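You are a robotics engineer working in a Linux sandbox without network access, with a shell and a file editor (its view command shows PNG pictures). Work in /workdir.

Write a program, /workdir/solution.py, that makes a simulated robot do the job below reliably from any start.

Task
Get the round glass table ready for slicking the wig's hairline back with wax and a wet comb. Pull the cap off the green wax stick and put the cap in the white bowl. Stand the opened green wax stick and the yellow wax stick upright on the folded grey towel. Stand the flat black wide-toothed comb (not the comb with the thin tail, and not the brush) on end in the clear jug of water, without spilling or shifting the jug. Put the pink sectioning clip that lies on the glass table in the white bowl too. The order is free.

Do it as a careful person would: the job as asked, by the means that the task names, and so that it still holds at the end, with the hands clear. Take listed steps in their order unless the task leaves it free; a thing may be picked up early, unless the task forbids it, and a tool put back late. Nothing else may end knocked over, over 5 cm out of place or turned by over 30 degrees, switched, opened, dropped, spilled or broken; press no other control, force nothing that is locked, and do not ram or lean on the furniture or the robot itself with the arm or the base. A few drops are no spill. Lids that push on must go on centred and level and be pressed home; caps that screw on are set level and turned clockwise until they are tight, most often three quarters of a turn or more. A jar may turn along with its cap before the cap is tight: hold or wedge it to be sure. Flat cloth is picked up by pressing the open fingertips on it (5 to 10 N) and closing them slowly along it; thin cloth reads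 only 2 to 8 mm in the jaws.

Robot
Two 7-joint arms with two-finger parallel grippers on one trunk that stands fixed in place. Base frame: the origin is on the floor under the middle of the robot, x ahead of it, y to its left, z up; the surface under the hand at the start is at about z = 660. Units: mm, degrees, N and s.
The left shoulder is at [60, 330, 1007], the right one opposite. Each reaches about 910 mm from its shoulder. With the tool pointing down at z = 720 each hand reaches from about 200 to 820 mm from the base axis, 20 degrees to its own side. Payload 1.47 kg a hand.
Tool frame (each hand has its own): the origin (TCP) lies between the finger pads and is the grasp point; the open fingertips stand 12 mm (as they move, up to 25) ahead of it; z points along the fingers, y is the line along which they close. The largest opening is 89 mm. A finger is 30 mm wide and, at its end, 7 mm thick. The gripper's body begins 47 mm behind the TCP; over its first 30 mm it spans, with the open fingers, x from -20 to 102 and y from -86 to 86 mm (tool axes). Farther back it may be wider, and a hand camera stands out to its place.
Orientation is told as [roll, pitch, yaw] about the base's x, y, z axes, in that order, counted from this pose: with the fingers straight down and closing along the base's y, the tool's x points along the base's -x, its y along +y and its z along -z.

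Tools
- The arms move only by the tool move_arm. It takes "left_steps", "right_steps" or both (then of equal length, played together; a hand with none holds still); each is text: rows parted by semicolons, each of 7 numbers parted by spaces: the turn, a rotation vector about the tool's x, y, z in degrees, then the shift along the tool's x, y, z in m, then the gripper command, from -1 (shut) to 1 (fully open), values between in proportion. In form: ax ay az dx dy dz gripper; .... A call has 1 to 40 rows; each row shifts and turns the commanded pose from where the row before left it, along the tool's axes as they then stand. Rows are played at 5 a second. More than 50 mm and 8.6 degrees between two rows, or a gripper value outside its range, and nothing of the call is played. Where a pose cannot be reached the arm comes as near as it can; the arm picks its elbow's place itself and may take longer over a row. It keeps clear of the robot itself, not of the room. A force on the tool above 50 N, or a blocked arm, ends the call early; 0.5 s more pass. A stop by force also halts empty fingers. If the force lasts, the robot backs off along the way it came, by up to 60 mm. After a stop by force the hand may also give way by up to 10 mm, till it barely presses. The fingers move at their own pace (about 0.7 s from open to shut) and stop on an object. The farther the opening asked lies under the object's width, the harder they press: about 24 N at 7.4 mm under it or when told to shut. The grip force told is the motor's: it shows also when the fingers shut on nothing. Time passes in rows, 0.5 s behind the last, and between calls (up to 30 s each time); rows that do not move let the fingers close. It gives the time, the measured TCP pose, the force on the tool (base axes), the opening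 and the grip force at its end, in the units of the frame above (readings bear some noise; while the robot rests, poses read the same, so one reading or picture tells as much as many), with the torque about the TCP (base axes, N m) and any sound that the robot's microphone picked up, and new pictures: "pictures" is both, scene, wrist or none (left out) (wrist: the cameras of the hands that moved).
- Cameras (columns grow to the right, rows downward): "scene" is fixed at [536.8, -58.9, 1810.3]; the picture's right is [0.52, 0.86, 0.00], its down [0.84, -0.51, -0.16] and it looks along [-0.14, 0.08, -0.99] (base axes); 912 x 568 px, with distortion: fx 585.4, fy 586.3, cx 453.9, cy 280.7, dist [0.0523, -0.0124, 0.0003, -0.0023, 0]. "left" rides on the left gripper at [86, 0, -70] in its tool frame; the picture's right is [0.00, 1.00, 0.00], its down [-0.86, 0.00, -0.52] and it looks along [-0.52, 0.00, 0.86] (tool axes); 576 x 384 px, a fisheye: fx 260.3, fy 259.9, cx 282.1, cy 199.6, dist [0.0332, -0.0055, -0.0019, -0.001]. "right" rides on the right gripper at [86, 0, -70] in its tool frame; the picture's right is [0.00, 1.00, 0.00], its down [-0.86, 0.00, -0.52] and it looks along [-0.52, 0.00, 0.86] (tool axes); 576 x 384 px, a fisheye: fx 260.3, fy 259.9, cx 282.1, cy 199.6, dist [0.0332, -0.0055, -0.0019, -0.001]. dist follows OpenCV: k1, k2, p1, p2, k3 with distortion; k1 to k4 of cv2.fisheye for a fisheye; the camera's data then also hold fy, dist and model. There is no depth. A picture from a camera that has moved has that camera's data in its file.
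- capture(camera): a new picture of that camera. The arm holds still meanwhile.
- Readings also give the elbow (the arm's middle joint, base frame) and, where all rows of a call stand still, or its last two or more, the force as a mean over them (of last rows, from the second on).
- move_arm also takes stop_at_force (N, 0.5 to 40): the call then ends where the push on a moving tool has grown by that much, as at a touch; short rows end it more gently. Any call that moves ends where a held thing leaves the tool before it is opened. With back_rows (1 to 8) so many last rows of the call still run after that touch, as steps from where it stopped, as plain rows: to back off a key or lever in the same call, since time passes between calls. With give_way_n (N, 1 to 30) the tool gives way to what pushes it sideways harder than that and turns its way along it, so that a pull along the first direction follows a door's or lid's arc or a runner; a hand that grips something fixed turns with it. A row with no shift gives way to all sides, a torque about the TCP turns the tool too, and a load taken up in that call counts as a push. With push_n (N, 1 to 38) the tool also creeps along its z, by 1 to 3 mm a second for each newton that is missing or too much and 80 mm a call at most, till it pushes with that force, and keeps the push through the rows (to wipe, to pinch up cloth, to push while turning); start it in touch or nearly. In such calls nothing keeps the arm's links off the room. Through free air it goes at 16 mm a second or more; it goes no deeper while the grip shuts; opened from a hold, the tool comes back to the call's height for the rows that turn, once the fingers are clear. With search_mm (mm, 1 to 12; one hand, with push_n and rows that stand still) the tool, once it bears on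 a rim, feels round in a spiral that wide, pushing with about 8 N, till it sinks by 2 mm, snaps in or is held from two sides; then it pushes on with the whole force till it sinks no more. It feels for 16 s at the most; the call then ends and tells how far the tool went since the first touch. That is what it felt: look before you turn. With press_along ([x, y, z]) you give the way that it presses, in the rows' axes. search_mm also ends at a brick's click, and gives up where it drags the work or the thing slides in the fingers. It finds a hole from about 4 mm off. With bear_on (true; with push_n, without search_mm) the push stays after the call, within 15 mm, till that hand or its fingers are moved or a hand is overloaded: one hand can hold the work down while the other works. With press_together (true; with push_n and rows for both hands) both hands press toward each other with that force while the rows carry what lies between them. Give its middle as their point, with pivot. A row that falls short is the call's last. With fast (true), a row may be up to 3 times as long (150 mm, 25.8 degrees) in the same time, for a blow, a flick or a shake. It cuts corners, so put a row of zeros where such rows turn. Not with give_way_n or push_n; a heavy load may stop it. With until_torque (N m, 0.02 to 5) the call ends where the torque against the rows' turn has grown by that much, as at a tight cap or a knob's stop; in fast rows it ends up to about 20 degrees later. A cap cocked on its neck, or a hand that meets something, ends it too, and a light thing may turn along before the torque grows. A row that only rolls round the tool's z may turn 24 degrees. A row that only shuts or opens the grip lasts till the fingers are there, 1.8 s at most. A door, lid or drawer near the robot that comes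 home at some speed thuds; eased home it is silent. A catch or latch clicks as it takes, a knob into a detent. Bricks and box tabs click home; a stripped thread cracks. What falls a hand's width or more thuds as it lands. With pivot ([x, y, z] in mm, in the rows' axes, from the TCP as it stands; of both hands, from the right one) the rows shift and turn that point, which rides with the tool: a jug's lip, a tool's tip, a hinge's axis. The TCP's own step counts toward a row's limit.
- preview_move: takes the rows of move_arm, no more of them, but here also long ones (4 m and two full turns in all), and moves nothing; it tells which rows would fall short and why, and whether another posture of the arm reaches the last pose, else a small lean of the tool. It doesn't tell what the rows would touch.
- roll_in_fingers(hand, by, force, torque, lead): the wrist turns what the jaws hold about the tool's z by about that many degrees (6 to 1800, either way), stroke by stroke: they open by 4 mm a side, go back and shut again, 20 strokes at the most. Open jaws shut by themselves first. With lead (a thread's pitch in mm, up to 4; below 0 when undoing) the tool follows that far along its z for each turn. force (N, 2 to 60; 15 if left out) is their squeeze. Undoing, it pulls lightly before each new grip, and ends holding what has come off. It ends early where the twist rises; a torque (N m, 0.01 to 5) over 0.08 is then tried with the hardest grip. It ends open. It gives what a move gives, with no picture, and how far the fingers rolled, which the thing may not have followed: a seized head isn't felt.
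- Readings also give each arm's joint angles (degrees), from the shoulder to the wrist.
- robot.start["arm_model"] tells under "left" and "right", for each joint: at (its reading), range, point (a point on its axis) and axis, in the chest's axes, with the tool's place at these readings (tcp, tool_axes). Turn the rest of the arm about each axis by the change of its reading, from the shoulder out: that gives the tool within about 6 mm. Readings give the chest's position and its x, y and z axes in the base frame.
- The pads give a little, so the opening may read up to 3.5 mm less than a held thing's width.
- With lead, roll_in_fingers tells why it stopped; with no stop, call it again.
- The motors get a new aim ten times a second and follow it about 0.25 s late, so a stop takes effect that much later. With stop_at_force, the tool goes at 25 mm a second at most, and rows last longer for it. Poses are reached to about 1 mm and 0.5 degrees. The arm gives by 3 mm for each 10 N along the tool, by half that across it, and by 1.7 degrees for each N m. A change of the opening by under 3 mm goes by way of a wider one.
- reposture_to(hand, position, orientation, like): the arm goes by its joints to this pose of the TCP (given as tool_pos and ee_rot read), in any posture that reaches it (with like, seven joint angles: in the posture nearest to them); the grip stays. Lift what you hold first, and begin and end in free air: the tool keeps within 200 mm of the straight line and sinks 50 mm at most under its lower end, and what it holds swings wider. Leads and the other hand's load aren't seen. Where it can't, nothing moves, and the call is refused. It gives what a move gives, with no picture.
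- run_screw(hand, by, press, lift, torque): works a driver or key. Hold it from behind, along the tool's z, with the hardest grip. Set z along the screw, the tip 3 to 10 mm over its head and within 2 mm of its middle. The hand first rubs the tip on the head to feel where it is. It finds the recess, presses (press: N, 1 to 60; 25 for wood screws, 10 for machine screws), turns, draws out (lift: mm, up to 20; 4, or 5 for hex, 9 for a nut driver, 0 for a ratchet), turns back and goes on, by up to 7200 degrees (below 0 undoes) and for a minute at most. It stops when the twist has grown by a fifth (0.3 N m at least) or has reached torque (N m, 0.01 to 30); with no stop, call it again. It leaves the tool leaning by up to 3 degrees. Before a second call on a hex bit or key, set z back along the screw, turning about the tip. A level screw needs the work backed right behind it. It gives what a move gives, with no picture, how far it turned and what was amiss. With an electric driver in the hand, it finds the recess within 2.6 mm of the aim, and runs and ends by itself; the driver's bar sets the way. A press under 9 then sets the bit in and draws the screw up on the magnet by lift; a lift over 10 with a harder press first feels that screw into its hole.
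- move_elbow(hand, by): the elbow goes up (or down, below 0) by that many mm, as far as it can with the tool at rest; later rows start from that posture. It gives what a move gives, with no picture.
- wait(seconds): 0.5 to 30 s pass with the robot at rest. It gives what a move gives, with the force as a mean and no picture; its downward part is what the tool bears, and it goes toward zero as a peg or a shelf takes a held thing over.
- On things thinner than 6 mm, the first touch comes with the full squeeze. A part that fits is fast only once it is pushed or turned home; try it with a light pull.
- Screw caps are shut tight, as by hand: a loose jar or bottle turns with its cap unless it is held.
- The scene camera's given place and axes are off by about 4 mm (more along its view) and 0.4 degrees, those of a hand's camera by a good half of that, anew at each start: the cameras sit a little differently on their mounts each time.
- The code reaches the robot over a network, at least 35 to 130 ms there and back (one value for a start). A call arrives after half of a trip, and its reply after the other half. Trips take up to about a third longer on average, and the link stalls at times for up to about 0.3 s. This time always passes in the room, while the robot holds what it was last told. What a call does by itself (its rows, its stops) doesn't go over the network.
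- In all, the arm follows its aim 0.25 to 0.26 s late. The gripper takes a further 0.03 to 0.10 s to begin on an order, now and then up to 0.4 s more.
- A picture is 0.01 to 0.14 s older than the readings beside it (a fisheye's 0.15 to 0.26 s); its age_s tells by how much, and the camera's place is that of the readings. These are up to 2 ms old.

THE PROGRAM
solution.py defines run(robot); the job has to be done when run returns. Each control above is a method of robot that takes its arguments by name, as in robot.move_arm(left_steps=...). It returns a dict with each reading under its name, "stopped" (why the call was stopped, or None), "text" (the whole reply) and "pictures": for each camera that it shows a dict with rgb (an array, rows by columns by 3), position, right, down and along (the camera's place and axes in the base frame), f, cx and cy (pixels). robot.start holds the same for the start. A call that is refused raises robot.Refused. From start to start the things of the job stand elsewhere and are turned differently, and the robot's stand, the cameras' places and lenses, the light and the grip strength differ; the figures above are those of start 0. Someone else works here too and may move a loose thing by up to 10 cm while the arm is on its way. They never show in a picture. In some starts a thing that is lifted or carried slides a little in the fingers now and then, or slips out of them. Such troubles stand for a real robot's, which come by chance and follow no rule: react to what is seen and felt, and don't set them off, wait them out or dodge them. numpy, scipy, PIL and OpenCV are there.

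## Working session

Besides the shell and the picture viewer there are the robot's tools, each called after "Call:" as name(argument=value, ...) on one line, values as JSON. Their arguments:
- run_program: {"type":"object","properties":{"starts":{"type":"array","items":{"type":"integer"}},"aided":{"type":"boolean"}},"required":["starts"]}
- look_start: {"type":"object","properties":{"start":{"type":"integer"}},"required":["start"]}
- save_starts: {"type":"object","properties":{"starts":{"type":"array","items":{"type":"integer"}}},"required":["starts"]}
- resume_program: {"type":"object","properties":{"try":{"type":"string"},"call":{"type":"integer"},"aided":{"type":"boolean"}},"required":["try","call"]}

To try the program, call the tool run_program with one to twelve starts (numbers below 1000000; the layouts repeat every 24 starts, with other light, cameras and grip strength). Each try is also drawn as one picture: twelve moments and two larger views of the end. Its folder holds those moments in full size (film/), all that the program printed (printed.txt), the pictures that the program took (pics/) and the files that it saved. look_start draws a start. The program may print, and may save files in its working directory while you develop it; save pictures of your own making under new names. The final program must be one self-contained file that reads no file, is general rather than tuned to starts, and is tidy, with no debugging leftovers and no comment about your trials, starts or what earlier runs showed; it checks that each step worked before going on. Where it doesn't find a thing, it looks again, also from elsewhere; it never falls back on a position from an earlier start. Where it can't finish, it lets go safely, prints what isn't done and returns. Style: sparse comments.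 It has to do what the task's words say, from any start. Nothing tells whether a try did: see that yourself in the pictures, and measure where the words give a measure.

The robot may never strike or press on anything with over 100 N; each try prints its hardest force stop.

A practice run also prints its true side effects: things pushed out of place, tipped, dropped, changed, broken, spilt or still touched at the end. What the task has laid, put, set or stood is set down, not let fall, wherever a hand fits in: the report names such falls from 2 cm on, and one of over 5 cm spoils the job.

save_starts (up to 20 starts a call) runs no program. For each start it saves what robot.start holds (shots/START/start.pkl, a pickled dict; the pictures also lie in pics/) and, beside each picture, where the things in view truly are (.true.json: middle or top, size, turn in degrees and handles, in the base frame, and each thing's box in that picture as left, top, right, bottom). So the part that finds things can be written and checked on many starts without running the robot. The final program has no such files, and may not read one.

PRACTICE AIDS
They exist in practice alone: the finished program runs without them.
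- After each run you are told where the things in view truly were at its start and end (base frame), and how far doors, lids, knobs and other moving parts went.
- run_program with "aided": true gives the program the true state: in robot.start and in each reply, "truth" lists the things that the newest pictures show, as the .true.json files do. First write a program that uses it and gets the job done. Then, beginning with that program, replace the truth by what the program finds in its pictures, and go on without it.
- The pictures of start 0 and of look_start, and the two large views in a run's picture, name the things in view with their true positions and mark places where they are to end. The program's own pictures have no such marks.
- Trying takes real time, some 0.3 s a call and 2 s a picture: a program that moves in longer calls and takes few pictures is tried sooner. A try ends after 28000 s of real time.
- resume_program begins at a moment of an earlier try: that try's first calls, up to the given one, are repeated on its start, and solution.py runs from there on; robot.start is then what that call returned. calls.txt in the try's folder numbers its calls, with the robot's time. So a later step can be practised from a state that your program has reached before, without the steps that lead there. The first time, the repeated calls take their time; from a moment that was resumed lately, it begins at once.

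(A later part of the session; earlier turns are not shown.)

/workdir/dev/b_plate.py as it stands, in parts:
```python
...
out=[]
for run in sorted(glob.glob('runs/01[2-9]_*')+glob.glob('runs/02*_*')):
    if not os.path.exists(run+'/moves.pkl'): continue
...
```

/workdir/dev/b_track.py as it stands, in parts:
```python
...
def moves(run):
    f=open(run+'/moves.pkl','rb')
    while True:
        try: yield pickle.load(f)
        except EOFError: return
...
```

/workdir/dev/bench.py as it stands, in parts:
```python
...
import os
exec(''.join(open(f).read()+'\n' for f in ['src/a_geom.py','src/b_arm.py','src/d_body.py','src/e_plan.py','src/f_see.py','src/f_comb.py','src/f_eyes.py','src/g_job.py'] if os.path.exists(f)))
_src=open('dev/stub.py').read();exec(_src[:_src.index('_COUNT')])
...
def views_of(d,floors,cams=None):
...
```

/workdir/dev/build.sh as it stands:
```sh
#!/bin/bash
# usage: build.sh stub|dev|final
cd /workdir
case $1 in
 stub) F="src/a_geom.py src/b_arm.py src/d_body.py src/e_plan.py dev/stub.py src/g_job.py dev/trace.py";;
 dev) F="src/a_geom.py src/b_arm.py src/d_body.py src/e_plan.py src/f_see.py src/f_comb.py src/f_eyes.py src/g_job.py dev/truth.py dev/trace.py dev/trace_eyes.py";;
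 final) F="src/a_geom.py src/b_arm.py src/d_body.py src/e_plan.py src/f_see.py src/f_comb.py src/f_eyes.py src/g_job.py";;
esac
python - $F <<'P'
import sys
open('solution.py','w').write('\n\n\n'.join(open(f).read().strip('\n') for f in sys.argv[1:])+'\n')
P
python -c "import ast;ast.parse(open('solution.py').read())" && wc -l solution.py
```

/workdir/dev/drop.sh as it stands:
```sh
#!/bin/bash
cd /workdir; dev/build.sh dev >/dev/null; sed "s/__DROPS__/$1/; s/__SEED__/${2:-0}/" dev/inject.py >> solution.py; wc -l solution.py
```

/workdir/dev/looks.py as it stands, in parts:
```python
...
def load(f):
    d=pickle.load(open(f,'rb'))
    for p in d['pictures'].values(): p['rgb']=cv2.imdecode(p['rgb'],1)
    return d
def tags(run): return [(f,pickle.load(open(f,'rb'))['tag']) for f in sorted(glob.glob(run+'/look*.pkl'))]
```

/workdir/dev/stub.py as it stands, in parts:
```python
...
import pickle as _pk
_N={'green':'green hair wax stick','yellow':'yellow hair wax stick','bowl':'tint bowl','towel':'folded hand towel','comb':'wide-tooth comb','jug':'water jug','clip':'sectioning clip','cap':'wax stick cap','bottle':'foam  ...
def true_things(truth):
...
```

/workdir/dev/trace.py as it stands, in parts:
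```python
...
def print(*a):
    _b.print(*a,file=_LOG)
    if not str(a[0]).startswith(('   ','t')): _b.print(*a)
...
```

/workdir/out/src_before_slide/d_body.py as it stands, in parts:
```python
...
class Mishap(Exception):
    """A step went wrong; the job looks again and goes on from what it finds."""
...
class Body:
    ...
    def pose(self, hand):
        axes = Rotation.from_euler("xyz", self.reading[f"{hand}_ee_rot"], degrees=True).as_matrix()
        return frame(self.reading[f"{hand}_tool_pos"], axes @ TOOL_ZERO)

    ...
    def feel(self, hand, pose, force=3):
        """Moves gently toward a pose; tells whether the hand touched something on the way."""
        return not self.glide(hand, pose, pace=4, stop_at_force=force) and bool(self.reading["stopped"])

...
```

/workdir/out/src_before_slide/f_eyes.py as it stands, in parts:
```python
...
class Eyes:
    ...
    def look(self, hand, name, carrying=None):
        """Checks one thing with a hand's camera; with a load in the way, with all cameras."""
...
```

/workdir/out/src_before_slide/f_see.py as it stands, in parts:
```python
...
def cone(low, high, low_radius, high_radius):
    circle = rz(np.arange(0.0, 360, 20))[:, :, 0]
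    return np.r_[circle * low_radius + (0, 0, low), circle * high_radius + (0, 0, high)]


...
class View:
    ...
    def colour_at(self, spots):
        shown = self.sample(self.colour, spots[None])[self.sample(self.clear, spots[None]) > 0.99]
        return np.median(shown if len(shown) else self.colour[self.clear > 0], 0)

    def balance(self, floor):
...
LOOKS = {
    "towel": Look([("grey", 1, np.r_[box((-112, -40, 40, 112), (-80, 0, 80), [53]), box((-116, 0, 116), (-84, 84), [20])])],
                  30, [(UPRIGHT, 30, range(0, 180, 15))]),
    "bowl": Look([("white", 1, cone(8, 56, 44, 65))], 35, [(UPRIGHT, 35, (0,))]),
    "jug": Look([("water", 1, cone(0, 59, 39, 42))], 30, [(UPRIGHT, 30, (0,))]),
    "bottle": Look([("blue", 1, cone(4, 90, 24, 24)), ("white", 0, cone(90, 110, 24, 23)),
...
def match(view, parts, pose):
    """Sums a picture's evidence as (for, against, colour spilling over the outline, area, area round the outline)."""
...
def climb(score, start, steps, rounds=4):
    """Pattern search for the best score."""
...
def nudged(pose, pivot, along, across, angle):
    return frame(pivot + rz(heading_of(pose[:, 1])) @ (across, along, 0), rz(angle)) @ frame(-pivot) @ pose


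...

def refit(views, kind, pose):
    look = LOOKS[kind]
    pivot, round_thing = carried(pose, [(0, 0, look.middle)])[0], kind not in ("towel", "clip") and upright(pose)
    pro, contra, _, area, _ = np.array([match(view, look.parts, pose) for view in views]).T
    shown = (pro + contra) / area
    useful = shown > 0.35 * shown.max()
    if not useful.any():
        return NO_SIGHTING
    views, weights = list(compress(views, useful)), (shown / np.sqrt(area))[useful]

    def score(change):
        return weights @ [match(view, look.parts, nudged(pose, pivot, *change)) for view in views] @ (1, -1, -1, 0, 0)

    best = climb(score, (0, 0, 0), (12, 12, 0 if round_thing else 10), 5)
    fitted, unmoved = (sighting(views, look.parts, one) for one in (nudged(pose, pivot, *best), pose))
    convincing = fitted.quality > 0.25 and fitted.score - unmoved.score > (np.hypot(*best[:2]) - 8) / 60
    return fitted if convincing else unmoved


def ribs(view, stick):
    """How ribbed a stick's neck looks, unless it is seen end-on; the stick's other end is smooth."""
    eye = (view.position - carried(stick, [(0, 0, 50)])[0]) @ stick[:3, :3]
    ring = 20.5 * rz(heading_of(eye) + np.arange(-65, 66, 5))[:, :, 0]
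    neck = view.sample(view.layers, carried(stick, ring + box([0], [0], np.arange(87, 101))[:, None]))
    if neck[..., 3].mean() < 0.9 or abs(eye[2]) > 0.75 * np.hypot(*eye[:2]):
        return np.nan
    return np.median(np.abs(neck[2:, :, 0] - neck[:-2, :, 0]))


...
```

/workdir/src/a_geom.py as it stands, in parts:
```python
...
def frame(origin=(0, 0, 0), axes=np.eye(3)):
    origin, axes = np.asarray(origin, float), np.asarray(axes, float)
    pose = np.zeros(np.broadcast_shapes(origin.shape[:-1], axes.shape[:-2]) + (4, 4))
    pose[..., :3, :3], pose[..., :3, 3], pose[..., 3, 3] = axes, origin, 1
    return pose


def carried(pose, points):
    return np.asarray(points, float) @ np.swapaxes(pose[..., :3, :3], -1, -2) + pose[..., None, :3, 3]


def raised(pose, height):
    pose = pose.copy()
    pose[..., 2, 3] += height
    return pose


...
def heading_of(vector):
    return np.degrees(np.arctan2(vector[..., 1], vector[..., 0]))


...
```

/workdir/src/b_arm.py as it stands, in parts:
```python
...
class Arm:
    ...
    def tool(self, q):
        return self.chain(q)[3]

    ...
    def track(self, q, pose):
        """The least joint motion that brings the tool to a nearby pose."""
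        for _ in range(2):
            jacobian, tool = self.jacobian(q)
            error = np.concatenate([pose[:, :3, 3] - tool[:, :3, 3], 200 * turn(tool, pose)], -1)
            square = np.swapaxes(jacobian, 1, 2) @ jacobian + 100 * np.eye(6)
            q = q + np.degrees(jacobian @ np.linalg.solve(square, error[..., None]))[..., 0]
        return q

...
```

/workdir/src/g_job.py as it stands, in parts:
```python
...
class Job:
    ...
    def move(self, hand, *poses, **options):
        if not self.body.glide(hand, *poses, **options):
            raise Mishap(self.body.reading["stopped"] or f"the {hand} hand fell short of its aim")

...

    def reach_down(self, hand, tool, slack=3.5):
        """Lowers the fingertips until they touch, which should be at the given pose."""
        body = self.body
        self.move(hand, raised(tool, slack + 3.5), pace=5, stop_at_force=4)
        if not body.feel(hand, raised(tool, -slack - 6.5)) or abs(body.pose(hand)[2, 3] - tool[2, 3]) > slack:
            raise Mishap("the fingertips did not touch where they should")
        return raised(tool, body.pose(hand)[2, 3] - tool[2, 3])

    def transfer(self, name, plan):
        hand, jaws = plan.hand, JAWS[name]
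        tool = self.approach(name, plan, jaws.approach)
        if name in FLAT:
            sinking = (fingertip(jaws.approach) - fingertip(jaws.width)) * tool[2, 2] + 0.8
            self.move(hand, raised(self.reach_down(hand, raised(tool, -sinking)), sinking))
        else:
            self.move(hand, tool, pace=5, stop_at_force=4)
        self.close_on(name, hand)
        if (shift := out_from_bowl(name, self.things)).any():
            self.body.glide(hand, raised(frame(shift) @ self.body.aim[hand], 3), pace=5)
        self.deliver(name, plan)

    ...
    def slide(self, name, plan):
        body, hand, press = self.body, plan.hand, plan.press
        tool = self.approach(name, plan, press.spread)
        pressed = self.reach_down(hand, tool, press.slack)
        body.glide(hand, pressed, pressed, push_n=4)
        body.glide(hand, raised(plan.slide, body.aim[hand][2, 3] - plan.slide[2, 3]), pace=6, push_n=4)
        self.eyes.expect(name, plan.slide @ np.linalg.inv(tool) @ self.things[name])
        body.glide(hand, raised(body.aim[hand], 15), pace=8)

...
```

View /workdir/out/m.png

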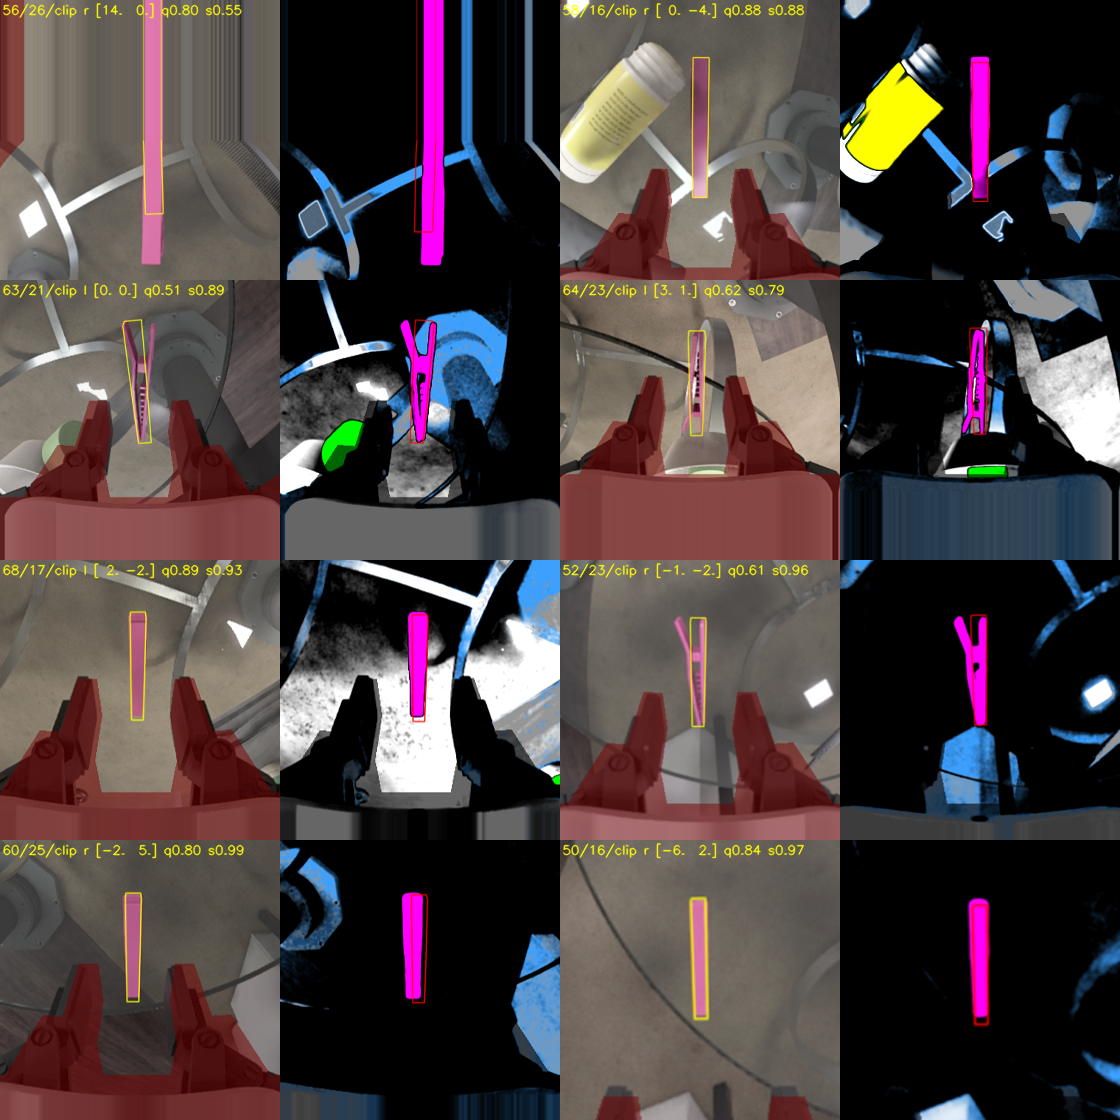

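```bash
cd /workdir; cat > /tmp/dbg.py <<'E'
exec(open('dev/bench.py').read())
np.set_printoptions(suppress=True,linewidth=200)
def get(a):
    run,l=a.split('/');run='runs/'+run;fl={};views_of(load(run+'/look00.pkl'),fl)
    d=load(run+'/look%s.pkl'%l);P=true_things(d['truth'].values())['clip'];v=views_of(d,fl)[0]
    fl0=fl[v.name].copy();v.colour+=fl0;fl0[0]=np.clip(v.colour_at(P[:3,3]+cone(0,0,55,75))[0],fl0[0]-.7,fl0[0]);v.maps={};v.balance(fl0)
    return v,P
if __name__=='__main__':
  rng=np.random.default_rng(0)
  for a in ['012_start50/16','013_start58/16','012_start52/23','029_start151/26']:
    v,P=get(a);print(a)
    for k in range(40):
        c=rng.normal(size=3)*(5,5,2);st=nudged(P,P[:3,3],*c);s=refit([v],'clip',st);e=np.linalg.inv(P)@s.pose
        if abs(e[0,3])>9: print('  start',c.round(),'end',e[:2,3].round(),heading_of(e[:,0]).round(),'q%.2f'%s.quality, np.round(match(v,LOOKS['clip'].parts,s.pose)), 'truth',np.round(match(v,LOOKS['clip'].parts,refit([v],'clip',P).pose)))
E
python /tmp/dbg.py
```

```text
012_start50/16
013_start58/16
  start [-12.   6.   1.] end [18.  0.] 0.0 q0.70 [2857.  621.  437. 4080. 4758.] truth [3751.   86.  244. 4333. 4914.]
  start [ 2. -2. -4.] end [-12.  -0.] -0.0 q0.81 [3690.  362.  299. 4383. 4988.] truth [3751.   86.  244. 4333. 4914.]
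  start [-2.  7.  1.] end [13. -0.] -1.0 q0.74 [3083.  499.  445. 4155. 4758.] truth [3751.   86.  244. 4333. 4914.]
  start [ 1. 12. -2.] end [20. -0.] -0.0 q0.70 [2795.  630.  421. 4049. 4734.] truth [3751.   86.  244. 4333. 4914.]
012_start52/23
  start [-2.  9.  0.] end [27. -2.] -0.0 q0.65 [1481.  289.  396. 1976. 2229.] truth [1733.  497.  427. 2333. 2455.]
  start [-2. 13. -1.] end [26. -2.] 2.0 q0.64 [1501.  325.  391. 2000. 2237.] truth [1733.  497.  427. 2333. 2455.]
  start [-7.  3.  2.] end [25. -2.] -0.0 q0.65 [1493.  295.  408. 1992. 2260.] truth [1733.  497.  427. 2333. 2455.]
  start [6. 3. 1.] end [26. -2.] 2.0 q0.64 [1510.  329.  408. 2018. 2236.] truth [1733.  497.  427. 2333. 2455.]
  start [-5.  3.  1.] end [26. -2.] 3.0 q0.64 [1522.  342.  390. 2028. 2242.] truth [1733.  497.  427. 2333. 2455.]
029_start151/26
  start [-2. -4. -2.] end [25. -0.] -1.0 q0.64 [1972.  445.  495. 2686. 2841.] truth [2322.  828.  625. 3427. 3710.]
  start [ 4.  7. -2.] end [25. -0.] -1.0 q0.63 [1970.  449.  506. 2685. 2846.] truth [2322.  828.  625. 3427. 3710.]
  start [-3.  5.  1.] end [23. -1.] -1.0 q0.64 [2028.  468.  532. 2765. 3261.] truth [2322.  828.  625. 3427. 3710.]
  start [ 1.  6. -2.] end [25. -1.] -2.0 q0.64 [1999.  465.  494. 2704. 2840.] truth [2322.  828.  625. 3427. 3710.]
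  start [-4. -2. -2.] end [25. -1.] -1.0 q0.64 [1988.  449.  487. 2693. 2855.] truth [2322.  828.  625. 3427. 3710.]
  start [-3. -5.  1.] end [25. -0.] -1.0 q0.63 [1977.  450.  507. 2702. 2863.] truth [2322.  828.  625. 3427. 3710.]
  start [-3.  3.  0.] end [25. -1.] -2.0 q0.64 [1984.  451.  493. 2683. 2839.] truth [2322.  828.  625. 3427. 3710.]
  start [ 8. -5.  1.] end [25. -1.] -1.0 q0.64 [1992.  451.  501. 2703. 2863.] truth [2322.  828.  625. 3427. 3710.]
  start [-7. 11. -3.] end [25. -2.] -5.0 q0.63 [2001.  506.  483. 2717. 2857.] truth [2322.  828.  625. 3427. 3710.]
  start [ 6. -2. -6.] end [13. -0.] -0.0 q0.61 [2154.  576.  648. 3036. 3429.] truth [2322.  828.  625. 3427. 3710.]
  start [ 4.  5. -0.] end [24. -1.] -2.0 q0.64 [2008.  460.  528. 2724. 3213.] truth [2322.  828.  625. 3427. 3710.]
  start [-7.  7.  2.] end [26. -1.] -1.0 q0.64 [1972.  448.  476. 2680. 2828.] truth [2322.  828.  625. 3427. 3710.]
  start [-6. -1.  2.] end [20. -0.] -1.0 q0.63 [2066.  495.  576. 2837. 3307.] truth [2322.  828.  625. 3427. 3710.]
  start [-5. 10. -2.] end [25. -1.] -2.0 q0.63 [1983.  469.  493. 2687. 2835.] truth [2322.  828.  625. 3427. 3710.]
  start [ 5. -7.  3.] end [21. -0.] -1.0 q0.64 [2046.  483.  561. 2802. 3287.] truth [2322.  828.  625. 3427. 3710.]
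  start [ 5.  6. -1.] end [25. -0.] -0.0 q0.64 [1965.  448.  502. 2689. 2841.] truth [2322.  828.  625. 3427. 3710.]
  start [ 1.  3. -0.] end [25. -0.] -1.0 q0.63 [1977.  452.  516. 2703. 2862.] truth [2322.  828.  625. 3427. 3710.]
  start [2. 2. 2.] end [23. -1.] -1.0 q0.64 [2020.  461.  534. 2738. 3244.] truth [2322.  828.  625. 3427. 3710.]
  start [-4.  6. -0.] end [25. -1.] -1.0 q0.64 [1980.  447.  495. 2682. 2845.] truth [2322.  828.  625. 3427. 3710.]
  start [ 4. -6. -4.] end [26. -1.] -1.0 q0.64 [1972.  451.  477. 2675. 2834.] truth [2322.  828.  625. 3427. 3710.]
  start [-5.  6.  2.] end [22. -0.] -1.0 q0.64 [2036.  470.  554. 2775. 3260.] truth [2322.  828.  625. 3427. 3710.]
  start [ 2. -4. -0.] end [25. -0.] -1.0 q0.64 [1974.  446.  503. 2685. 2847.] truth [2322.  828.  625. 3427. 3710.]
  start [-4. -1.  3.] end [22. -1.] -1.0 q0.64 [2038.  469.  551. 2769. 3282.] truth [2322.  828.  625. 3427. 3710.]
  start [ 1.  7. -1.] end [25. -1.] -1.0 q0.64 [1983.  449.  493. 2687. 2843.] truth [2322.  828.  625. 3427. 3710.]
  start [ -1. -19.   1.] end [25. -1.] -2.0 q0.64 [1991.  459.  500. 2690. 2863.] truth [2322.  828.  625. 3427. 3710.]
```

```bash
cd /workdir; cat > /tmp/dbg2.py <<'E'
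__name__='x';exec(open('/tmp/dbg.py').read())
v,P=get('013_start58/16');Q=refit([v],'clip',P).pose
for a in range(-24,37,3): m=match(v,LOOKS['clip'].parts,Q@frame((a,0,0)));print(a,np.round(m),round(m@(1,-1,-1,0,0)))
st=nudged(P,P[:3,3],1,12,-2);piv=carried(st,[(0,0,7)])[0]
def sc(c):
    val=match(v,LOOKS['clip'].parts,nudged(st,piv,*c))@(1,-1,-1,0,0);log.append((tuple(np.round(c,1)),round(val)));return val
log=[];b=climb(sc,(0,0,0),(12,12,10),5);top=-1e9
for c,val in log:
    if val>top: top=val;print(c,val)
E
python /tmp/dbg2.py
```

```text
Traceback (most recent call last):
  File "/tmp/dbg2.py", line 1, in <module>
    __name__='x';exec(open('/tmp/dbg.py').read())
                 ~~~~^^^^^^^^^^^^^^^^^^^^^^^^^^^^
  File "<string>", line 1, in <module>
  File "<string>", line 4, in <module>
  File "<string>", line 664, in <module>
AttributeError: 'NoneType' object has no attribute '__dict__'. Did you mean: '__dir__'?
```

```bash
cd /workdir; sed -i "s/^__name__='x';exec(open('\/tmp\/dbg.py').read())/exec(open('\/tmp\/dbg.py').read().split('if __name__')[0])/" /tmp/dbg2.py; python /tmp/dbg2.py
```

```text
-24 [3455.  886.  399. 4406. 5009.] 2170
-21 [3536.  791.  355. 4417. 5028.] 2389
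-18 [3602.  689.  306. 4409. 4980.] 2607
-15 [3647.  591.  278. 4408. 4977.] 2779
-12 [3663.  492.  284. 4394. 4972.] 2887
-9 [3682.  392.  300. 4388. 4972.] 2991
-6 [3706.  287.  290. 4377. 4933.] 3129
-3 [3730.  180.  265. 4356. 4945.] 3285
0 [3751.   86.  244. 4333. 4914.] 3421
3 [3635.  163.  361. 4307. 4934.] 3111
6 [3514.  241.  481. 4274. 4912.] 2793
9 [3398.  319.  482. 4248. 4892.] 2597
12 [3276.  397.  482. 4216. 4912.] 2397
15 [3147.  470.  459. 4174. 4862.] 2217
18 [3023.  537.  454. 4130. 4829.] 2032
21 [2906.  597.  440. 4095. 4807.] 1869
24 [2775.  640.  415. 4042. 4751.] 1720
27 [2656.  673.  407. 4008. 4721.] 1575
30 [2526.  696.  385. 3945. 4633.] 1445
33 [2400.  723.  385. 3893. 4620.] 1293
36 [2280.  757.  381. 3847. 4600.] 1142
(np.int64(0), np.int64(0), np.int64(0)) -5367
(np.float64(0.0), np.float64(12.0), np.float64(0.0)) -4483
(np.float64(0.0), np.float64(12.0), np.float64(10.0)) -4163
(np.float64(-12.0), np.float64(12.0), np.float64(10.0)) -3847
(np.float64(-12.0), np.float64(0.0), np.float64(10.0)) -3464
(np.float64(-12.0), np.float64(0.0), np.float64(20.0)) -1886
(np.float64(-24.0), np.float64(0.0), np.float64(20.0)) -1394
(np.float64(-36.0), np.float64(0.0), np.float64(20.0)) -1115
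(np.float64(-48.0), np.float64(0.0), np.float64(20.0)) -847
(np.float64(-54.0), np.float64(0.0), np.float64(20.0)) -802
(np.float64(-54.0), np.float64(0.0), np.float64(15.0)) -633
(np.float64(-60.0), np.float64(0.0), np.float64(15.0)) -585
(np.float64(-60.0), np.float64(-3.0), np.float64(15.0)) -567
(np.float64(-60.0), np.float64(-3.0), np.float64(12.5)) -373
(np.float64(-57.0), np.float64(-3.0), np.float64(12.5)) -311
(np.float64(-54.0), np.float64(-3.0), np.float64(12.5)) -278
(np.float64(-51.0), np.float64(-3.0), np.float64(12.5)) -255
(np.float64(-48.0), np.float64(-3.0), np.float64(12.5)) -244
(np.float64(-48.0), np.float64(-6.0), np.float64(12.5)) -181
(np.float64(-48.0), np.float64(-6.0), np.float64(10.0)) 70
(np.float64(-45.0), np.float64(-6.0), np.float64(10.0)) 129
(np.float64(-42.0), np.float64(-6.0), np.float64(10.0)) 174
(np.float64(-39.0), np.float64(-6.0), np.float64(10.0)) 182
(np.float64(-40.5), np.float64(-6.0), np.float64(10.0)) 189
(np.float64(-40.5), np.float64(-7.5), np.float64(10.0)) 201
(np.float64(-40.5), np.float64(-7.5), np.float64(8.8)) 364
(np.float64(-39.0), np.float64(-7.5), np.float64(8.8)) 399
(np.float64(-39.0), np.float64(-7.5), np.float64(7.5)) 500
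(np.float64(-38.2), np.float64(-7.5), np.float64(7.5)) 510
(np.float64(-38.2), np.float64(-8.2), np.float64(7.5)) 565
(np.float64(-38.2), np.float64(-8.2), np.float64(6.9)) 629
(np.float64(-38.2), np.float64(-8.2), np.float64(6.2)) 658
(np.float64(-38.2), np.float64(-9.0), np.float64(6.2)) 706
(np.float64(-38.2), np.float64(-9.0), np.float64(5.6)) 779
(np.float64(-38.2), np.float64(-9.0), np.float64(5.0)) 795
(np.float64(-38.2), np.float64(-9.8), np.float64(5.0)) 808
(np.float64(-38.2), np.float64(-9.8), np.float64(4.4)) 892
(np.float64(-37.5), np.float64(-9.8), np.float64(4.4)) 900
(np.float64(-36.8), np.float64(-9.8), np.float64(4.4)) 929
(np.float64(-36.0), np.float64(-9.8), np.float64(4.4)) 960
(np.float64(-35.2), np.float64(-9.8), np.float64(4.4)) 987
(np.float64(-34.5), np.float64(-9.8), np.float64(4.4)) 1010
(np.float64(-33.8), np.float64(-9.8), np.float64(4.4)) 1036
(np.float64(-33.0), np.float64(-9.8), np.float64(4.4)) 1050
```

```bash
cd /workdir; cat > dev/b_clip.py <<'E'
exec(open('dev/bench.py').read())
src=open('src/f_see.py').read()
body=src[src.index('def refit('):src.index('def ribs(')]
calls=[0]
def steep(score,start,steps,rounds=4):
    best,top=np.array(start,float),score(start);moves=np.r_[np.diag(steps),-np.diag(steps)]
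    for ms in (moves[moves.any(1)]/2**k for k in range(rounds)):
        for _ in range(12):
            vals=[score(best+m) for m in ms]
            if max(vals)<=top: break
            best,top=best+ms[np.argmax(vals)],max(vals)
    return best
def counted(*a): calls[0]+=1;return match(*a)
variants={}
for nm,cl,w in [('old',climb,'1, -1, -1'),('steep',steep,'1, -1, -1'),('steep .4 1',steep,'1, -.4, -1'),('steep .4 .5',steep,'1, -.4, -.5'),('old .3 .4',climb,'1, -.3, -.4'),('steep .2 .3',steep,'1, -.2, -.3')]:
    g=dict(globals());g['climb']=cl;g['match']=counted;exec(body.replace('(1, -1, -1, 0, 0)','(%s, 0, 0)'%w),g);variants[nm]=g['refit']
res=collections.defaultdict(list);rng=np.random.default_rng(0);cost=collections.Counter()
for run in sorted(glob.glob('runs/01[2-9]_*')+glob.glob('runs/02[0-9]_*')):
    T=tags(run);fl={};first=True
    for f,t in T:
        if t.split()[1:]!=['clip','-']: continue
        tr=pickle.load(open(f,'rb'))['truth'].get('sectioning clip')
        if not tr or (abs(tr.get('tilt',0)-90)>35 and rng.random()>.3): continue
        d=load(f);K=true_things(d['truth'].values())
        if K['clip'][2,3]>665: continue
        if first: views_of(load(T[0][0]),fl);first=False
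        v=views_of(d,fl)[0];P=K['clip']
        fl0=fl[v.name].copy();v.colour+=fl0;fl0[0]=np.clip(v.colour_at(P[:3,3]+cone(0,0,55,75))[0],fl0[0]-.7,fl0[0]);v.maps={};v.balance(fl0)
        for k in range(3):
            st=nudged(P,P[:3,3],*rng.normal(size=3)*(6,6,2))
            for w,fn in variants.items():
                calls[0]=0;s=fn([v],'clip',st);cost[w]+=calls[0];e=(np.linalg.inv(P)@s.pose);res[w].append((e[0,3],e[1,3],heading_of(e[:,0]),tr.get('tilt',0),s.quality,f))
for w,r in res.items():
    a=np.array([x[:5] for x in r]);side=np.abs(a[:,3]-90)<35
    for nm,m in (('flat',~side),('side',side)):
        print('%-12s'%w,nm,m.sum(),'along',np.percentile(np.abs(a[m,0]),[50,90,97,100]).round(1),'>10:',(np.abs(a[m,0])>10).sum(),'across',np.percentile(np.abs(a[m,1]),[50,90,100]).round(1),'turn',np.percentile(np.abs(a[m,2]),[50,90,100]).round(1),'q<.4:',(a[m,4]<.4).sum(),'calls',cost[w]//len(r))
E
time python dev/b_clip.py
```

```text
old          flat 267 along [ 1.5  4.1  8.6 45.2] >10: 6 across [ 1.3  3.  22. ] turn [ 0.4  1.  10.6] q<.4: 6 calls 73
old          side 108 along [ 3.3 26.5 30.9 31.8] >10: 27 across [1.  2.9 7.2] turn [1.2 7.5 9.5] q<.4: 2 calls 73
steep        flat 267 along [ 1.5  3.9 10.7 45.2] >10: 9 across [ 1.3  2.8 22. ] turn [ 0.4  1.  10.6] q<.4: 1 calls 82
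steep        side 108 along [ 2.8 26.3 29.7 31.8] >10: 18 across [ 1.3  3.4 18.6] turn [ 1.5  7.9 11. ] q<.4: 3 calls 82
steep .4 1   flat 267 along [ 1.3  3.7  5.7 15.3] >10: 3 across [ 1.3  2.9 22. ] turn [ 0.4  1.  10.6] q<.4: 1 calls 81
steep .4 1   side 108 along [ 2.3  6.2 24.9 28.8] >10: 10 across [ 1.1  2.8 18.6] turn [1.3 8.4 9.5] q<.4: 1 calls 81
steep .4 .5  flat 267 along [1.3 3.7 4.9 7. ] >10: 0 across [ 1.3  2.9 22.3] turn [ 0.4  1.  11. ] q<.4: 0 calls 78
steep .4 .5  side 108 along [ 2.4  6.3 16.8 23.1] >10: 7 across [1.1 2.7 7.2] turn [1.3 8.2 8.9] q<.4: 1 calls 78
old .3 .4    flat 267 along [ 1.3  4.1  5.8 11.8] >10: 1 across [ 1.4  3.  22.3] turn [ 0.4  1.  11. ] q<.4: 4 calls 67
old .3 .4    side 108 along [ 2.3  6.2 17.2 20.7] >10: 7 across [0.9 2.7 5.2] turn [1.1 8.3 8.9] q<.4: 0 calls 67
steep .2 .3  flat 267 along [ 1.2  3.8  5.5 17.7] >10: 1 across [ 1.3  2.9 22. ] turn [ 0.4  1.  12.2] q<.4: 0 calls 77
steep .2 .3  side 108 along [ 2.2  4.5  5.7 16.7] >10: 2 across [1.  2.8 4.6] turn [1.2 8.3 8.9] q<.4: 0 calls 77
real	2m16.599s
user	2m12.210s
sys	0m3.206s
```

```bash
cd /workdir; python - <<'E'
s=open('dev/b_clip.py').read()
a=s.index("for nm,cl,w in [");b=s.index("]:\n",a)
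s=s[:a]+"for nm,cl,w in [('old',climb,'1, -1, -1'),('old .2 .3',climb,'1, -.2, -.3'),('steep .2 .3',steep,'1, -.2, -.3')"+s[b:]
open('/tmp/c1.py','w').write(s)
s=s.replace("if t.split()[1:]!=['clip','-']: continue","if t!='survey': continue").replace("rng.random()>.3","rng.random()>.2")
s=s.replace("v=views_of(d,fl)[0];P","vs=views_of(d,fl);P").replace("fn([v],","fn(vs,").replace("range(3)","range(2)")
s='\n'.join(l for l in s.split('\n') if 'fl0=fl[' not in l)
open('/tmp/c2.py','w').write(s)
E
(python /tmp/c1.py > /tmp/c1.out 2>&1 &); time python /tmp/c2.py; cat /tmp/c1.out
```

```text
old          flat 314 along [ 4.3 17.6 25.1 31.7] >10: 73 across [ 3.1 11.9 34.5] turn [ 1.1 12.4 28. ] q<.4: 13 calls 183
old          side 82 along [ 5.7 16.6 23.2 30.8] >10: 14 across [ 5.5 17.8 34.4] turn [ 4.2 17.2 34.4] q<.4: 22 calls 183
old .2 .3    flat 314 along [ 4.6 14.6 22.9 33.4] >10: 62 across [ 3.1 12.1 42.6] turn [ 1.2 12.4 29.9] q<.4: 11 calls 183
old .2 .3    side 82 along [ 5.6 11.4 18.8 20.7] >10: 9 across [ 6.5 17.7 34.3] turn [ 3.9 16.6 35.1] q<.4: 24 calls 183
steep .2 .3  flat 314 along [ 4.7 14.  19.2 25.7] >10: 62 across [ 3.1 12.  26.7] turn [ 1.2 12.3 27.4] q<.4: 5 calls 216
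steep .2 .3  side 82 along [ 5.1  9.9 19.8 20.7] >10: 8 across [ 6.3 16.3 34.3] turn [ 3.8 16.3 33.1] q<.4: 24 calls 216
old          flat 267 along [ 1.5  4.1  8.6 45.2] >10: 6 across [ 1.3  3.  22. ] turn [ 0.4  1.  10.6] q<.4: 6 calls 73
old          side 108 along [ 3.3 26.5 30.9 31.8] >10: 27 across [1.  2.9 7.2] turn [1.2 7.5 9.5] q<.4: 2 calls 73
old .2 .3    flat 267 along [ 1.3  4.1  5.9 15.4] >10: 2 across [ 1.3  3.  22. ] turn [ 0.4  1.  11.6] q<.4: 3 calls 66
old .2 .3    side 108 along [ 2.   4.7  6.  14.4] >10: 2 across [1.  2.8 5.2] turn [1.1 8.3 8.9] q<.4: 0 calls 66
steep .2 .3  flat 267 along [ 1.2  3.8  5.5 17.7] >10: 1 across [ 1.3  2.9 22. ] turn [ 0.4  1.  12.2] q<.4: 0 calls 77
steep .2 .3  side 108 along [ 2.2  4.5  5.7 16.7] >10: 2 across [1.  2.8 4.6] turn [1.2 8.3 8.9] q<.4: 0 calls 77
real	2m54.303s
user	2m51.742s
sys	0m1.329s
```

```bash
cd /workdir; python - <<'E'
p='src/f_see.py';s=open(p).read()
s=s.replace('''    views, weights = list(compress(views, useful)), (shown / np.sqrt(area))[useful]

    def score(change):
        return weights @ [match(view, look.parts, nudged(pose, pivot, *change)) for view in views] @ (1, -1, -1, 0, 0)
''','''    views, weights = list(compress(views, useful)), (shown / np.sqrt(area))[useful]
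    # A clip on its side is an open V, which fits the outline only loosely.
    worth = (1, -0.2, -0.3, 0, 0) if kind == "clip" else (1, -1, -1, 0, 0)

    def score(change):
        return weights @ [match(view, look.parts, nudged(pose, pivot, *change)) for view in views] @ worth
''')
open(p,'w').write(s)
p='src/g_job.py';s=open(p).read()
a=s.index('    def reach_down(');b=s.index('    def transfer(')
s=s[:a]+'''    def reach_down(self, hand, tool, slack=3.5):
        """Lowers the fingertips till they touch near the given pose; gives the pose there, or None over an edge."""
        body = self.body
        self.move(hand, raised(tool, slack + 3.5), pace=5, stop_at_force=4)
        touched = body.feel(hand, raised(tool, -slack - 6.5))
        height = body.pose(hand)[2, 3] - tool[2, 3]
        if height > slack:
            raise Mishap("the fingertips touched too early")
        return raised(tool, height) if touched and height > -slack else None

'''+s[b:]
s=s.replace('''            self.move(hand, raised(self.reach_down(hand, raised(tool, -sinking)), sinking))
''','''            touch = self.reach_down(hand, raised(tool, -sinking))
            self.move(hand, tool if touch is None else raised(touch, sinking))
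''')
s=s.replace('''        pressed = self.reach_down(hand, tool, press.slack)
''','''        pressed = self.reach_down(hand, tool, press.slack)
        if pressed is None:
            raise Mishap(f"the fingertips missed the {name}")
''')
open(p,'w').write(s)
E
cat src/f_comb.py; grep -n "" runs/029_start149/calls.txt | awk '$2>380 && $2<386'; grep -n "" runs/029_start154/calls.txt | awk '$2>385 && $2<392'
```

```text
# ---------------------------------------------------------------- finding the comb

# The comb may look darker or lighter than the floor, so it is told by its edges and by the pitch of its teeth.
PITCH = 7.33
TEETH = box(np.arange(66) * PITCH / 4 - 107, (-3, 3, 9, 15), [0])
COMB_PARTS = [(None, 1, box((-105, 8), (-20, 22), (-3, 3))), (None, 1, box((8, 105), (-23, 3), (-3, 3)))]
WAVE = np.exp(0.5j * np.pi * np.arange(16))


def edge_probes():
    probes = []
    for a, b, count in (((-104, -19), (6, -19), 4), ((10, -18.5), (100, -22), 4),
                        ((105, -20), (105, 1), 2), ((100, 3), (12, -2), 4)):
        inward = rz(90)[:2, :2] @ np.subtract(b, a) / np.hypot(*np.subtract(b, a))
        line = np.linspace(a, b, 5 * count).reshape(count, 1, 5, 2)
        probes.append(line + np.array([1, 3, -1, -3])[:, None, None] * inward)
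    return np.pad(np.concatenate(probes).reshape(-1, 2), ((0, 0), (0, 1)))


EDGES = edge_probes()


def comb_marks(view, poses):
    """How plainly a picture shows the edges and the teeth in each pose, and how much of them is in view."""
    edges = view.sample(view.layers, carried(poses, EDGES)).reshape(len(poses), -1, 2, 10, 4)
    sides = edges[..., :3].mean(3)
    contrast, edge_clear = np.linalg.norm(sides[:, :, 0] - sides[:, :, 1], axis=-1), edges[..., 3].min((2, 3))
    teeth = view.sample(view.layers, carried(poses, TEETH)).reshape(len(poses), -1, 4, 4)
    teeth_clear = teeth[:, 2:, :, 3] * teeth[:, :-2, :, 3]
    ripple = (np.tanh((teeth[:, 2:, :, 0] - teeth[:, :-2, :, 0]) / 0.06) * teeth_clear).mean(-1)
    edge_share, teeth_share = edge_clear.mean(1), teeth_clear.mean((1, 2))
    return ((edge_clear * contrast / (contrast + 0.15)).mean(1) / np.maximum(edge_share, 0.6),
            np.abs(ripple.reshape(-1, 4, 16) @ WAVE).mean(1) / 10 / np.maximum(teeth_share, 0.3),
            (edge_share + teeth_share) / 2)


def fit_comb(view, guess):
    """The best pose near a guess, from one picture."""
    def moved(changes):
        return guess @ frame(changes * (1, 1, 0), rz(changes[..., 2]))

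    def score(changes):
        edges, teeth, _ = comb_marks(view, moved(changes))
        return edges + teeth - 0.002 * np.abs(changes[:, 0])

    changes = box(range(-14, 15, 7), np.arange(-15, 16, 2.5), np.arange(-7.5, 8, 2.5))
    pose = moved(climb(lambda change: score(change[None])[0], changes[score(changes).argmax()], (4, 1.5, 1), 3))
    edges, teeth, seen = (values[0] for values in comb_marks(view, pose[None]))
    quality = min(edges, 0.25 + teeth)
    return Sighting(pose, (edges + teeth) * quality * seen, quality, seen, view.error(pose[:3, 3]) + 8 * (1 - seen))


def refit_comb(views, guess):
    seen = [fit_comb(view, guess) for view in views if comb_marks(view, guess[None])[2][0] > 0.3]
    best = max(seen, key=lambda one: one.quality - 0.02 * one.error, default=NO_SIGHTING)
    return best._replace(score=sum(one.score for one in seen))


def search_comb(views, things, zone):
    step, guesses = 2, []
    grid = np.stack(np.meshgrid(np.arange(360) * step + 120.0, np.arange(720) * step - 720.0, indexing="ij"), -1)
    frequencies = np.stack(np.meshgrid(*(np.fft.fftfreq(n, step) for n in grid.shape[:2]), indexing="ij"), -1)
    levels = np.full(grid.shape[:2], TABLE + 3)
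    if "towel" in things:
        levels[on_towel(grid, things)] = TOWEL_TOP + 3
    spectra = []
    for view in views:
        light, clear = (view.sample(image, np.dstack([grid, levels])) for image in (view.colour[..., 0], view.clear))
        spectra.append(fft.fft2(clear * np.tanh((light - cv2.GaussianBlur(light, (0, 0), 1.5)) / 0.03)))
    headings, strength = np.arange(0, 180, 7.5), []
    for heading in headings:
        along, across = np.moveaxis(frequencies @ rz(heading)[:2, :2], -1, 0)
        band = np.exp(-2 * np.pi ** 2 * ((30 * (along - 1 / PITCH)) ** 2 + (9 * across) ** 2)).astype(np.float32)
        strength.append(sum(np.abs(fft.ifft2(band * spectrum)) for spectrum in spectra))
    for spot in peaks(np.max(strength, 0) * within(grid, zone), 3, 30):
        centre = frame((*grid[spot], levels[spot]), rz(headings[np.argmax([layer[spot] for layer in strength])]))
        ways = [centre @ frame(axes=np.diag([x, y, x * y])) @ frame((48, -6, 0)) for x, y in product((1, -1), repeat=2)]
        guesses += [refit_comb(views, way) for way in ways]
    return best_of(guesses)


def new_in_jug(views, earlier, jug):
    """How much of something slender, leaning in the jug, has appeared since the earlier pictures."""
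    leanings = np.array([frame(jug[:3, 3], rz(heading)) @ frame((foot, 0, 4), ry(np.degrees(np.arctan2(rim - foot, 111))))
                         for heading, foot, rim in product(range(0, 360, 8), (-28, -10, 8, 24), (20, 32, 44))])
    points = carried(leanings, box((-3, 3), (-5, 5), range(20, 200, 10)))
    changed = shown = 0
    for now, then in zip(views, earlier):
        now, then = now.sample(now.layers, points), then.sample(then.layers, points)
        clear = now[..., 3] * then[..., 3]
        changed = changed + (clear * ramp(np.linalg.norm(now - then, axis=-1), 0.1, 0.25)).mean(1)
        shown = shown + clear.mean(1)
    return (changed / (shown + 0.2)).max()
243:243 382.2 s move_arm
244:244 384.4 s reposture_to
245:245 384.4 s capture
246:246 384.6 s capture
247:247 384.8 s capture
212:212 386.6 s move_arm
213:213 388.6 s reposture_to
214:214 390.6 s reposture_to
215:215 390.8 s capture
216:216 391.1 s capture
217:217 391.3 s capture
```

```bash
cd /workdir; dev/build.sh dev
```

```text
1742 solution.py
```

Call:
resume_program(try="029_start149", call=244, aided=true)

```text
start 149: the program ran to its end; ended at 497 s after 74 calls; force stops 0; side effects: none; picture: runs/030_start149/film.png
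truly, at the start (base frame, mm): green hair wax stick middle [560.0, 0.0, 718.0], turned 90.0 degrees; tint bowl middle [413.0, 34.0, 689.0], turned 29.0 degrees; folded hand towel middle [517.0, 321.0, 687.0], turned 103.0 degrees; yellow hair wax stick middle [777.0, -77.0, 718.0], turned 68.0 degrees; wide-tooth comb middle [258.0, 392.0, 663.0], turned 112.0 degrees; water jug middle [852.0, 253.0, 717.0], turned 107.0 degrees; sectioning clip middle [720.0, 19.0, 665.0], turned 41.0 degrees; foam mousse pump middle [401.0, 550.0, 821.0], slid to -0.0 (shut 0.0, open 13.0); wax stick cap middle [560.0, 0.0, 766.0], turned 90.0 degrees; foam mousse bottle middle [400.0, 550.0, 733.0], turned 90.0 degrees; green wax stick twist base middle [560.0, 0.0, 666.0], turned to -0.0 degrees (shut 0.0, open 540.0)
truly, at the end (base frame, mm): green hair wax stick middle [473.0, 366.0, 774.0], turned 166.0 degrees; tint bowl middle [420.0, 33.0, 689.0], turned 22.0 degrees; folded hand towel middle [517.0, 321.0, 687.0], turned 103.0 degrees; yellow hair wax stick middle [524.0, 264.0, 774.0], turned 97.0 degrees; wide-tooth comb middle [882.0, 247.0, 756.0], turned -175.0 degrees; water jug middle [852.0, 253.0, 717.0], turned 107.0 degrees; sectioning clip middle [410.0, 16.0, 699.0], turned -1.0 degrees; foam mousse pump middle [401.0, 550.0, 821.0], slid to -0.0 (shut 0.0, open 13.0); yellow stick wax middle [524.0, 264.0, 815.0], slid to 8.0 (shut 0.0, open 8.0); green wax stick twist base middle [473.0, 366.0, 721.0], turned to 0.6 degrees (shut 0.0, open 540.0); foam mousse bottle middle [400.0, 550.0, 733.0], turned 90.0 degrees; yellow wax stick twist base middle [524.0, 264.0, 721.0], turned to 538.7 degrees (shut 0.0, open 540.0)
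truly, parts that move: foam mousse pump slides from 0 (shut) to 13 (open) mm: -0 at the start, -0 to -0 on the way, -0 at the end; green wax stick twist base turns from 0 (shut) to 540 (open) degrees: -0 at the start, -0 to 0.6 on the way, 0.6 at the end; yellow stick wax slides from 0 (shut) to 8 (open) mm: 8 at the start, 8 to 8 on the way, 8 at the end; pink clip jaw turns from 0 (shut) to 28 (open) degrees: -0 at the start, -0 to -0 on the way, -0 at the end; yellow wax stick twist base turns from 0 (shut) to 540 (open) degrees: 540 at the start, 538.7 to 540 on the way, 538.7 at the end
Done.
```

Call:
resume_program(try="029_start154", call=214, aided=true)

```text
start 154: the program ran to its end; ended at 572 s after 97 calls; force stops 0; side effects: none; picture: runs/031_start154/film.png
truly, at the start (base frame, mm): green hair wax stick middle [467.0, -113.0, 718.0], turned 45.0 degrees; tint bowl middle [317.0, -29.0, 689.0], turned 47.0 degrees; folded hand towel middle [627.0, 148.0, 687.0], turned 66.0 degrees; yellow hair wax stick middle [565.0, -322.0, 718.0], turned 23.0 degrees; wide-tooth comb middle [418.0, 299.0, 663.0], turned -62.0 degrees; water jug middle [764.0, -60.0, 717.0], turned -167.0 degrees; sectioning clip middle [536.0, -44.0, 665.0], turned 131.0 degrees; wax stick cap middle [467.0, -113.0, 766.0], turned 45.0 degrees; yellow stick wax middle [565.0, -322.0, 760.0], slid to 8.0 (shut 0.0, open 8.0); green wax stick twist base middle [467.0, -113.0, 666.0], turned to -0.0 degrees (shut 0.0, open 540.0); pink clip jaw middle [537.0, -44.0, 672.0], turned to -0.0 degrees (shut 0.0, open 28.0); yellow wax stick twist base middle [565.0, -322.0, 666.0], turned to 540.0 degrees (shut 0.0, open 540.0); foam mousse pump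 middle [744.0, 388.0, 821.0], slid to -0.0 (shut 0.0, open 13.0)
truly, at the end (base frame, mm): green hair wax stick middle [657.0, 212.0, 774.0], turned -89.0 degrees; tint bowl middle [318.0, -30.0, 689.0], turned 47.0 degrees; folded hand towel middle [627.0, 148.0, 687.0], turned 66.0 degrees; yellow hair wax stick middle [606.0, 100.0, 774.0], turned -37.0 degrees; wide-tooth comb middle [799.0, -43.0, 754.0], turned -147.0 degrees; water jug middle [764.0, -60.0, 717.0], turned -167.0 degrees; sectioning clip middle [325.0, -48.0, 699.0], turned 167.0 degrees
truly, parts that move: yellow stick wax slides from 0 (shut) to 8 (open) mm: 8 at the start, 8 to 8 on the way, 8 at the end; green wax stick twist base turns from 0 (shut) to 540 (open) degrees: -0 at the start, -0 to 0.3 on the way, 0 at the end; pink clip jaw turns from 0 (shut) to 28 (open) degrees: -0 at the start, -0 to -0 on the way, -0 at the end; yellow wax stick twist base turns from 0 (shut) to 540 (open) degrees: 540 at the start, 540 to 540 on the way, 540 at the end; foam mousse pump slides from 0 (shut) to 13 (open) mm: -0 at the start, -0 to -0 on the way, -0 at the end
Done.
```

```bash
cd /workdir; dev/drop.sh "('clip','comb')" 2
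```

```text
1761 solution.py
```

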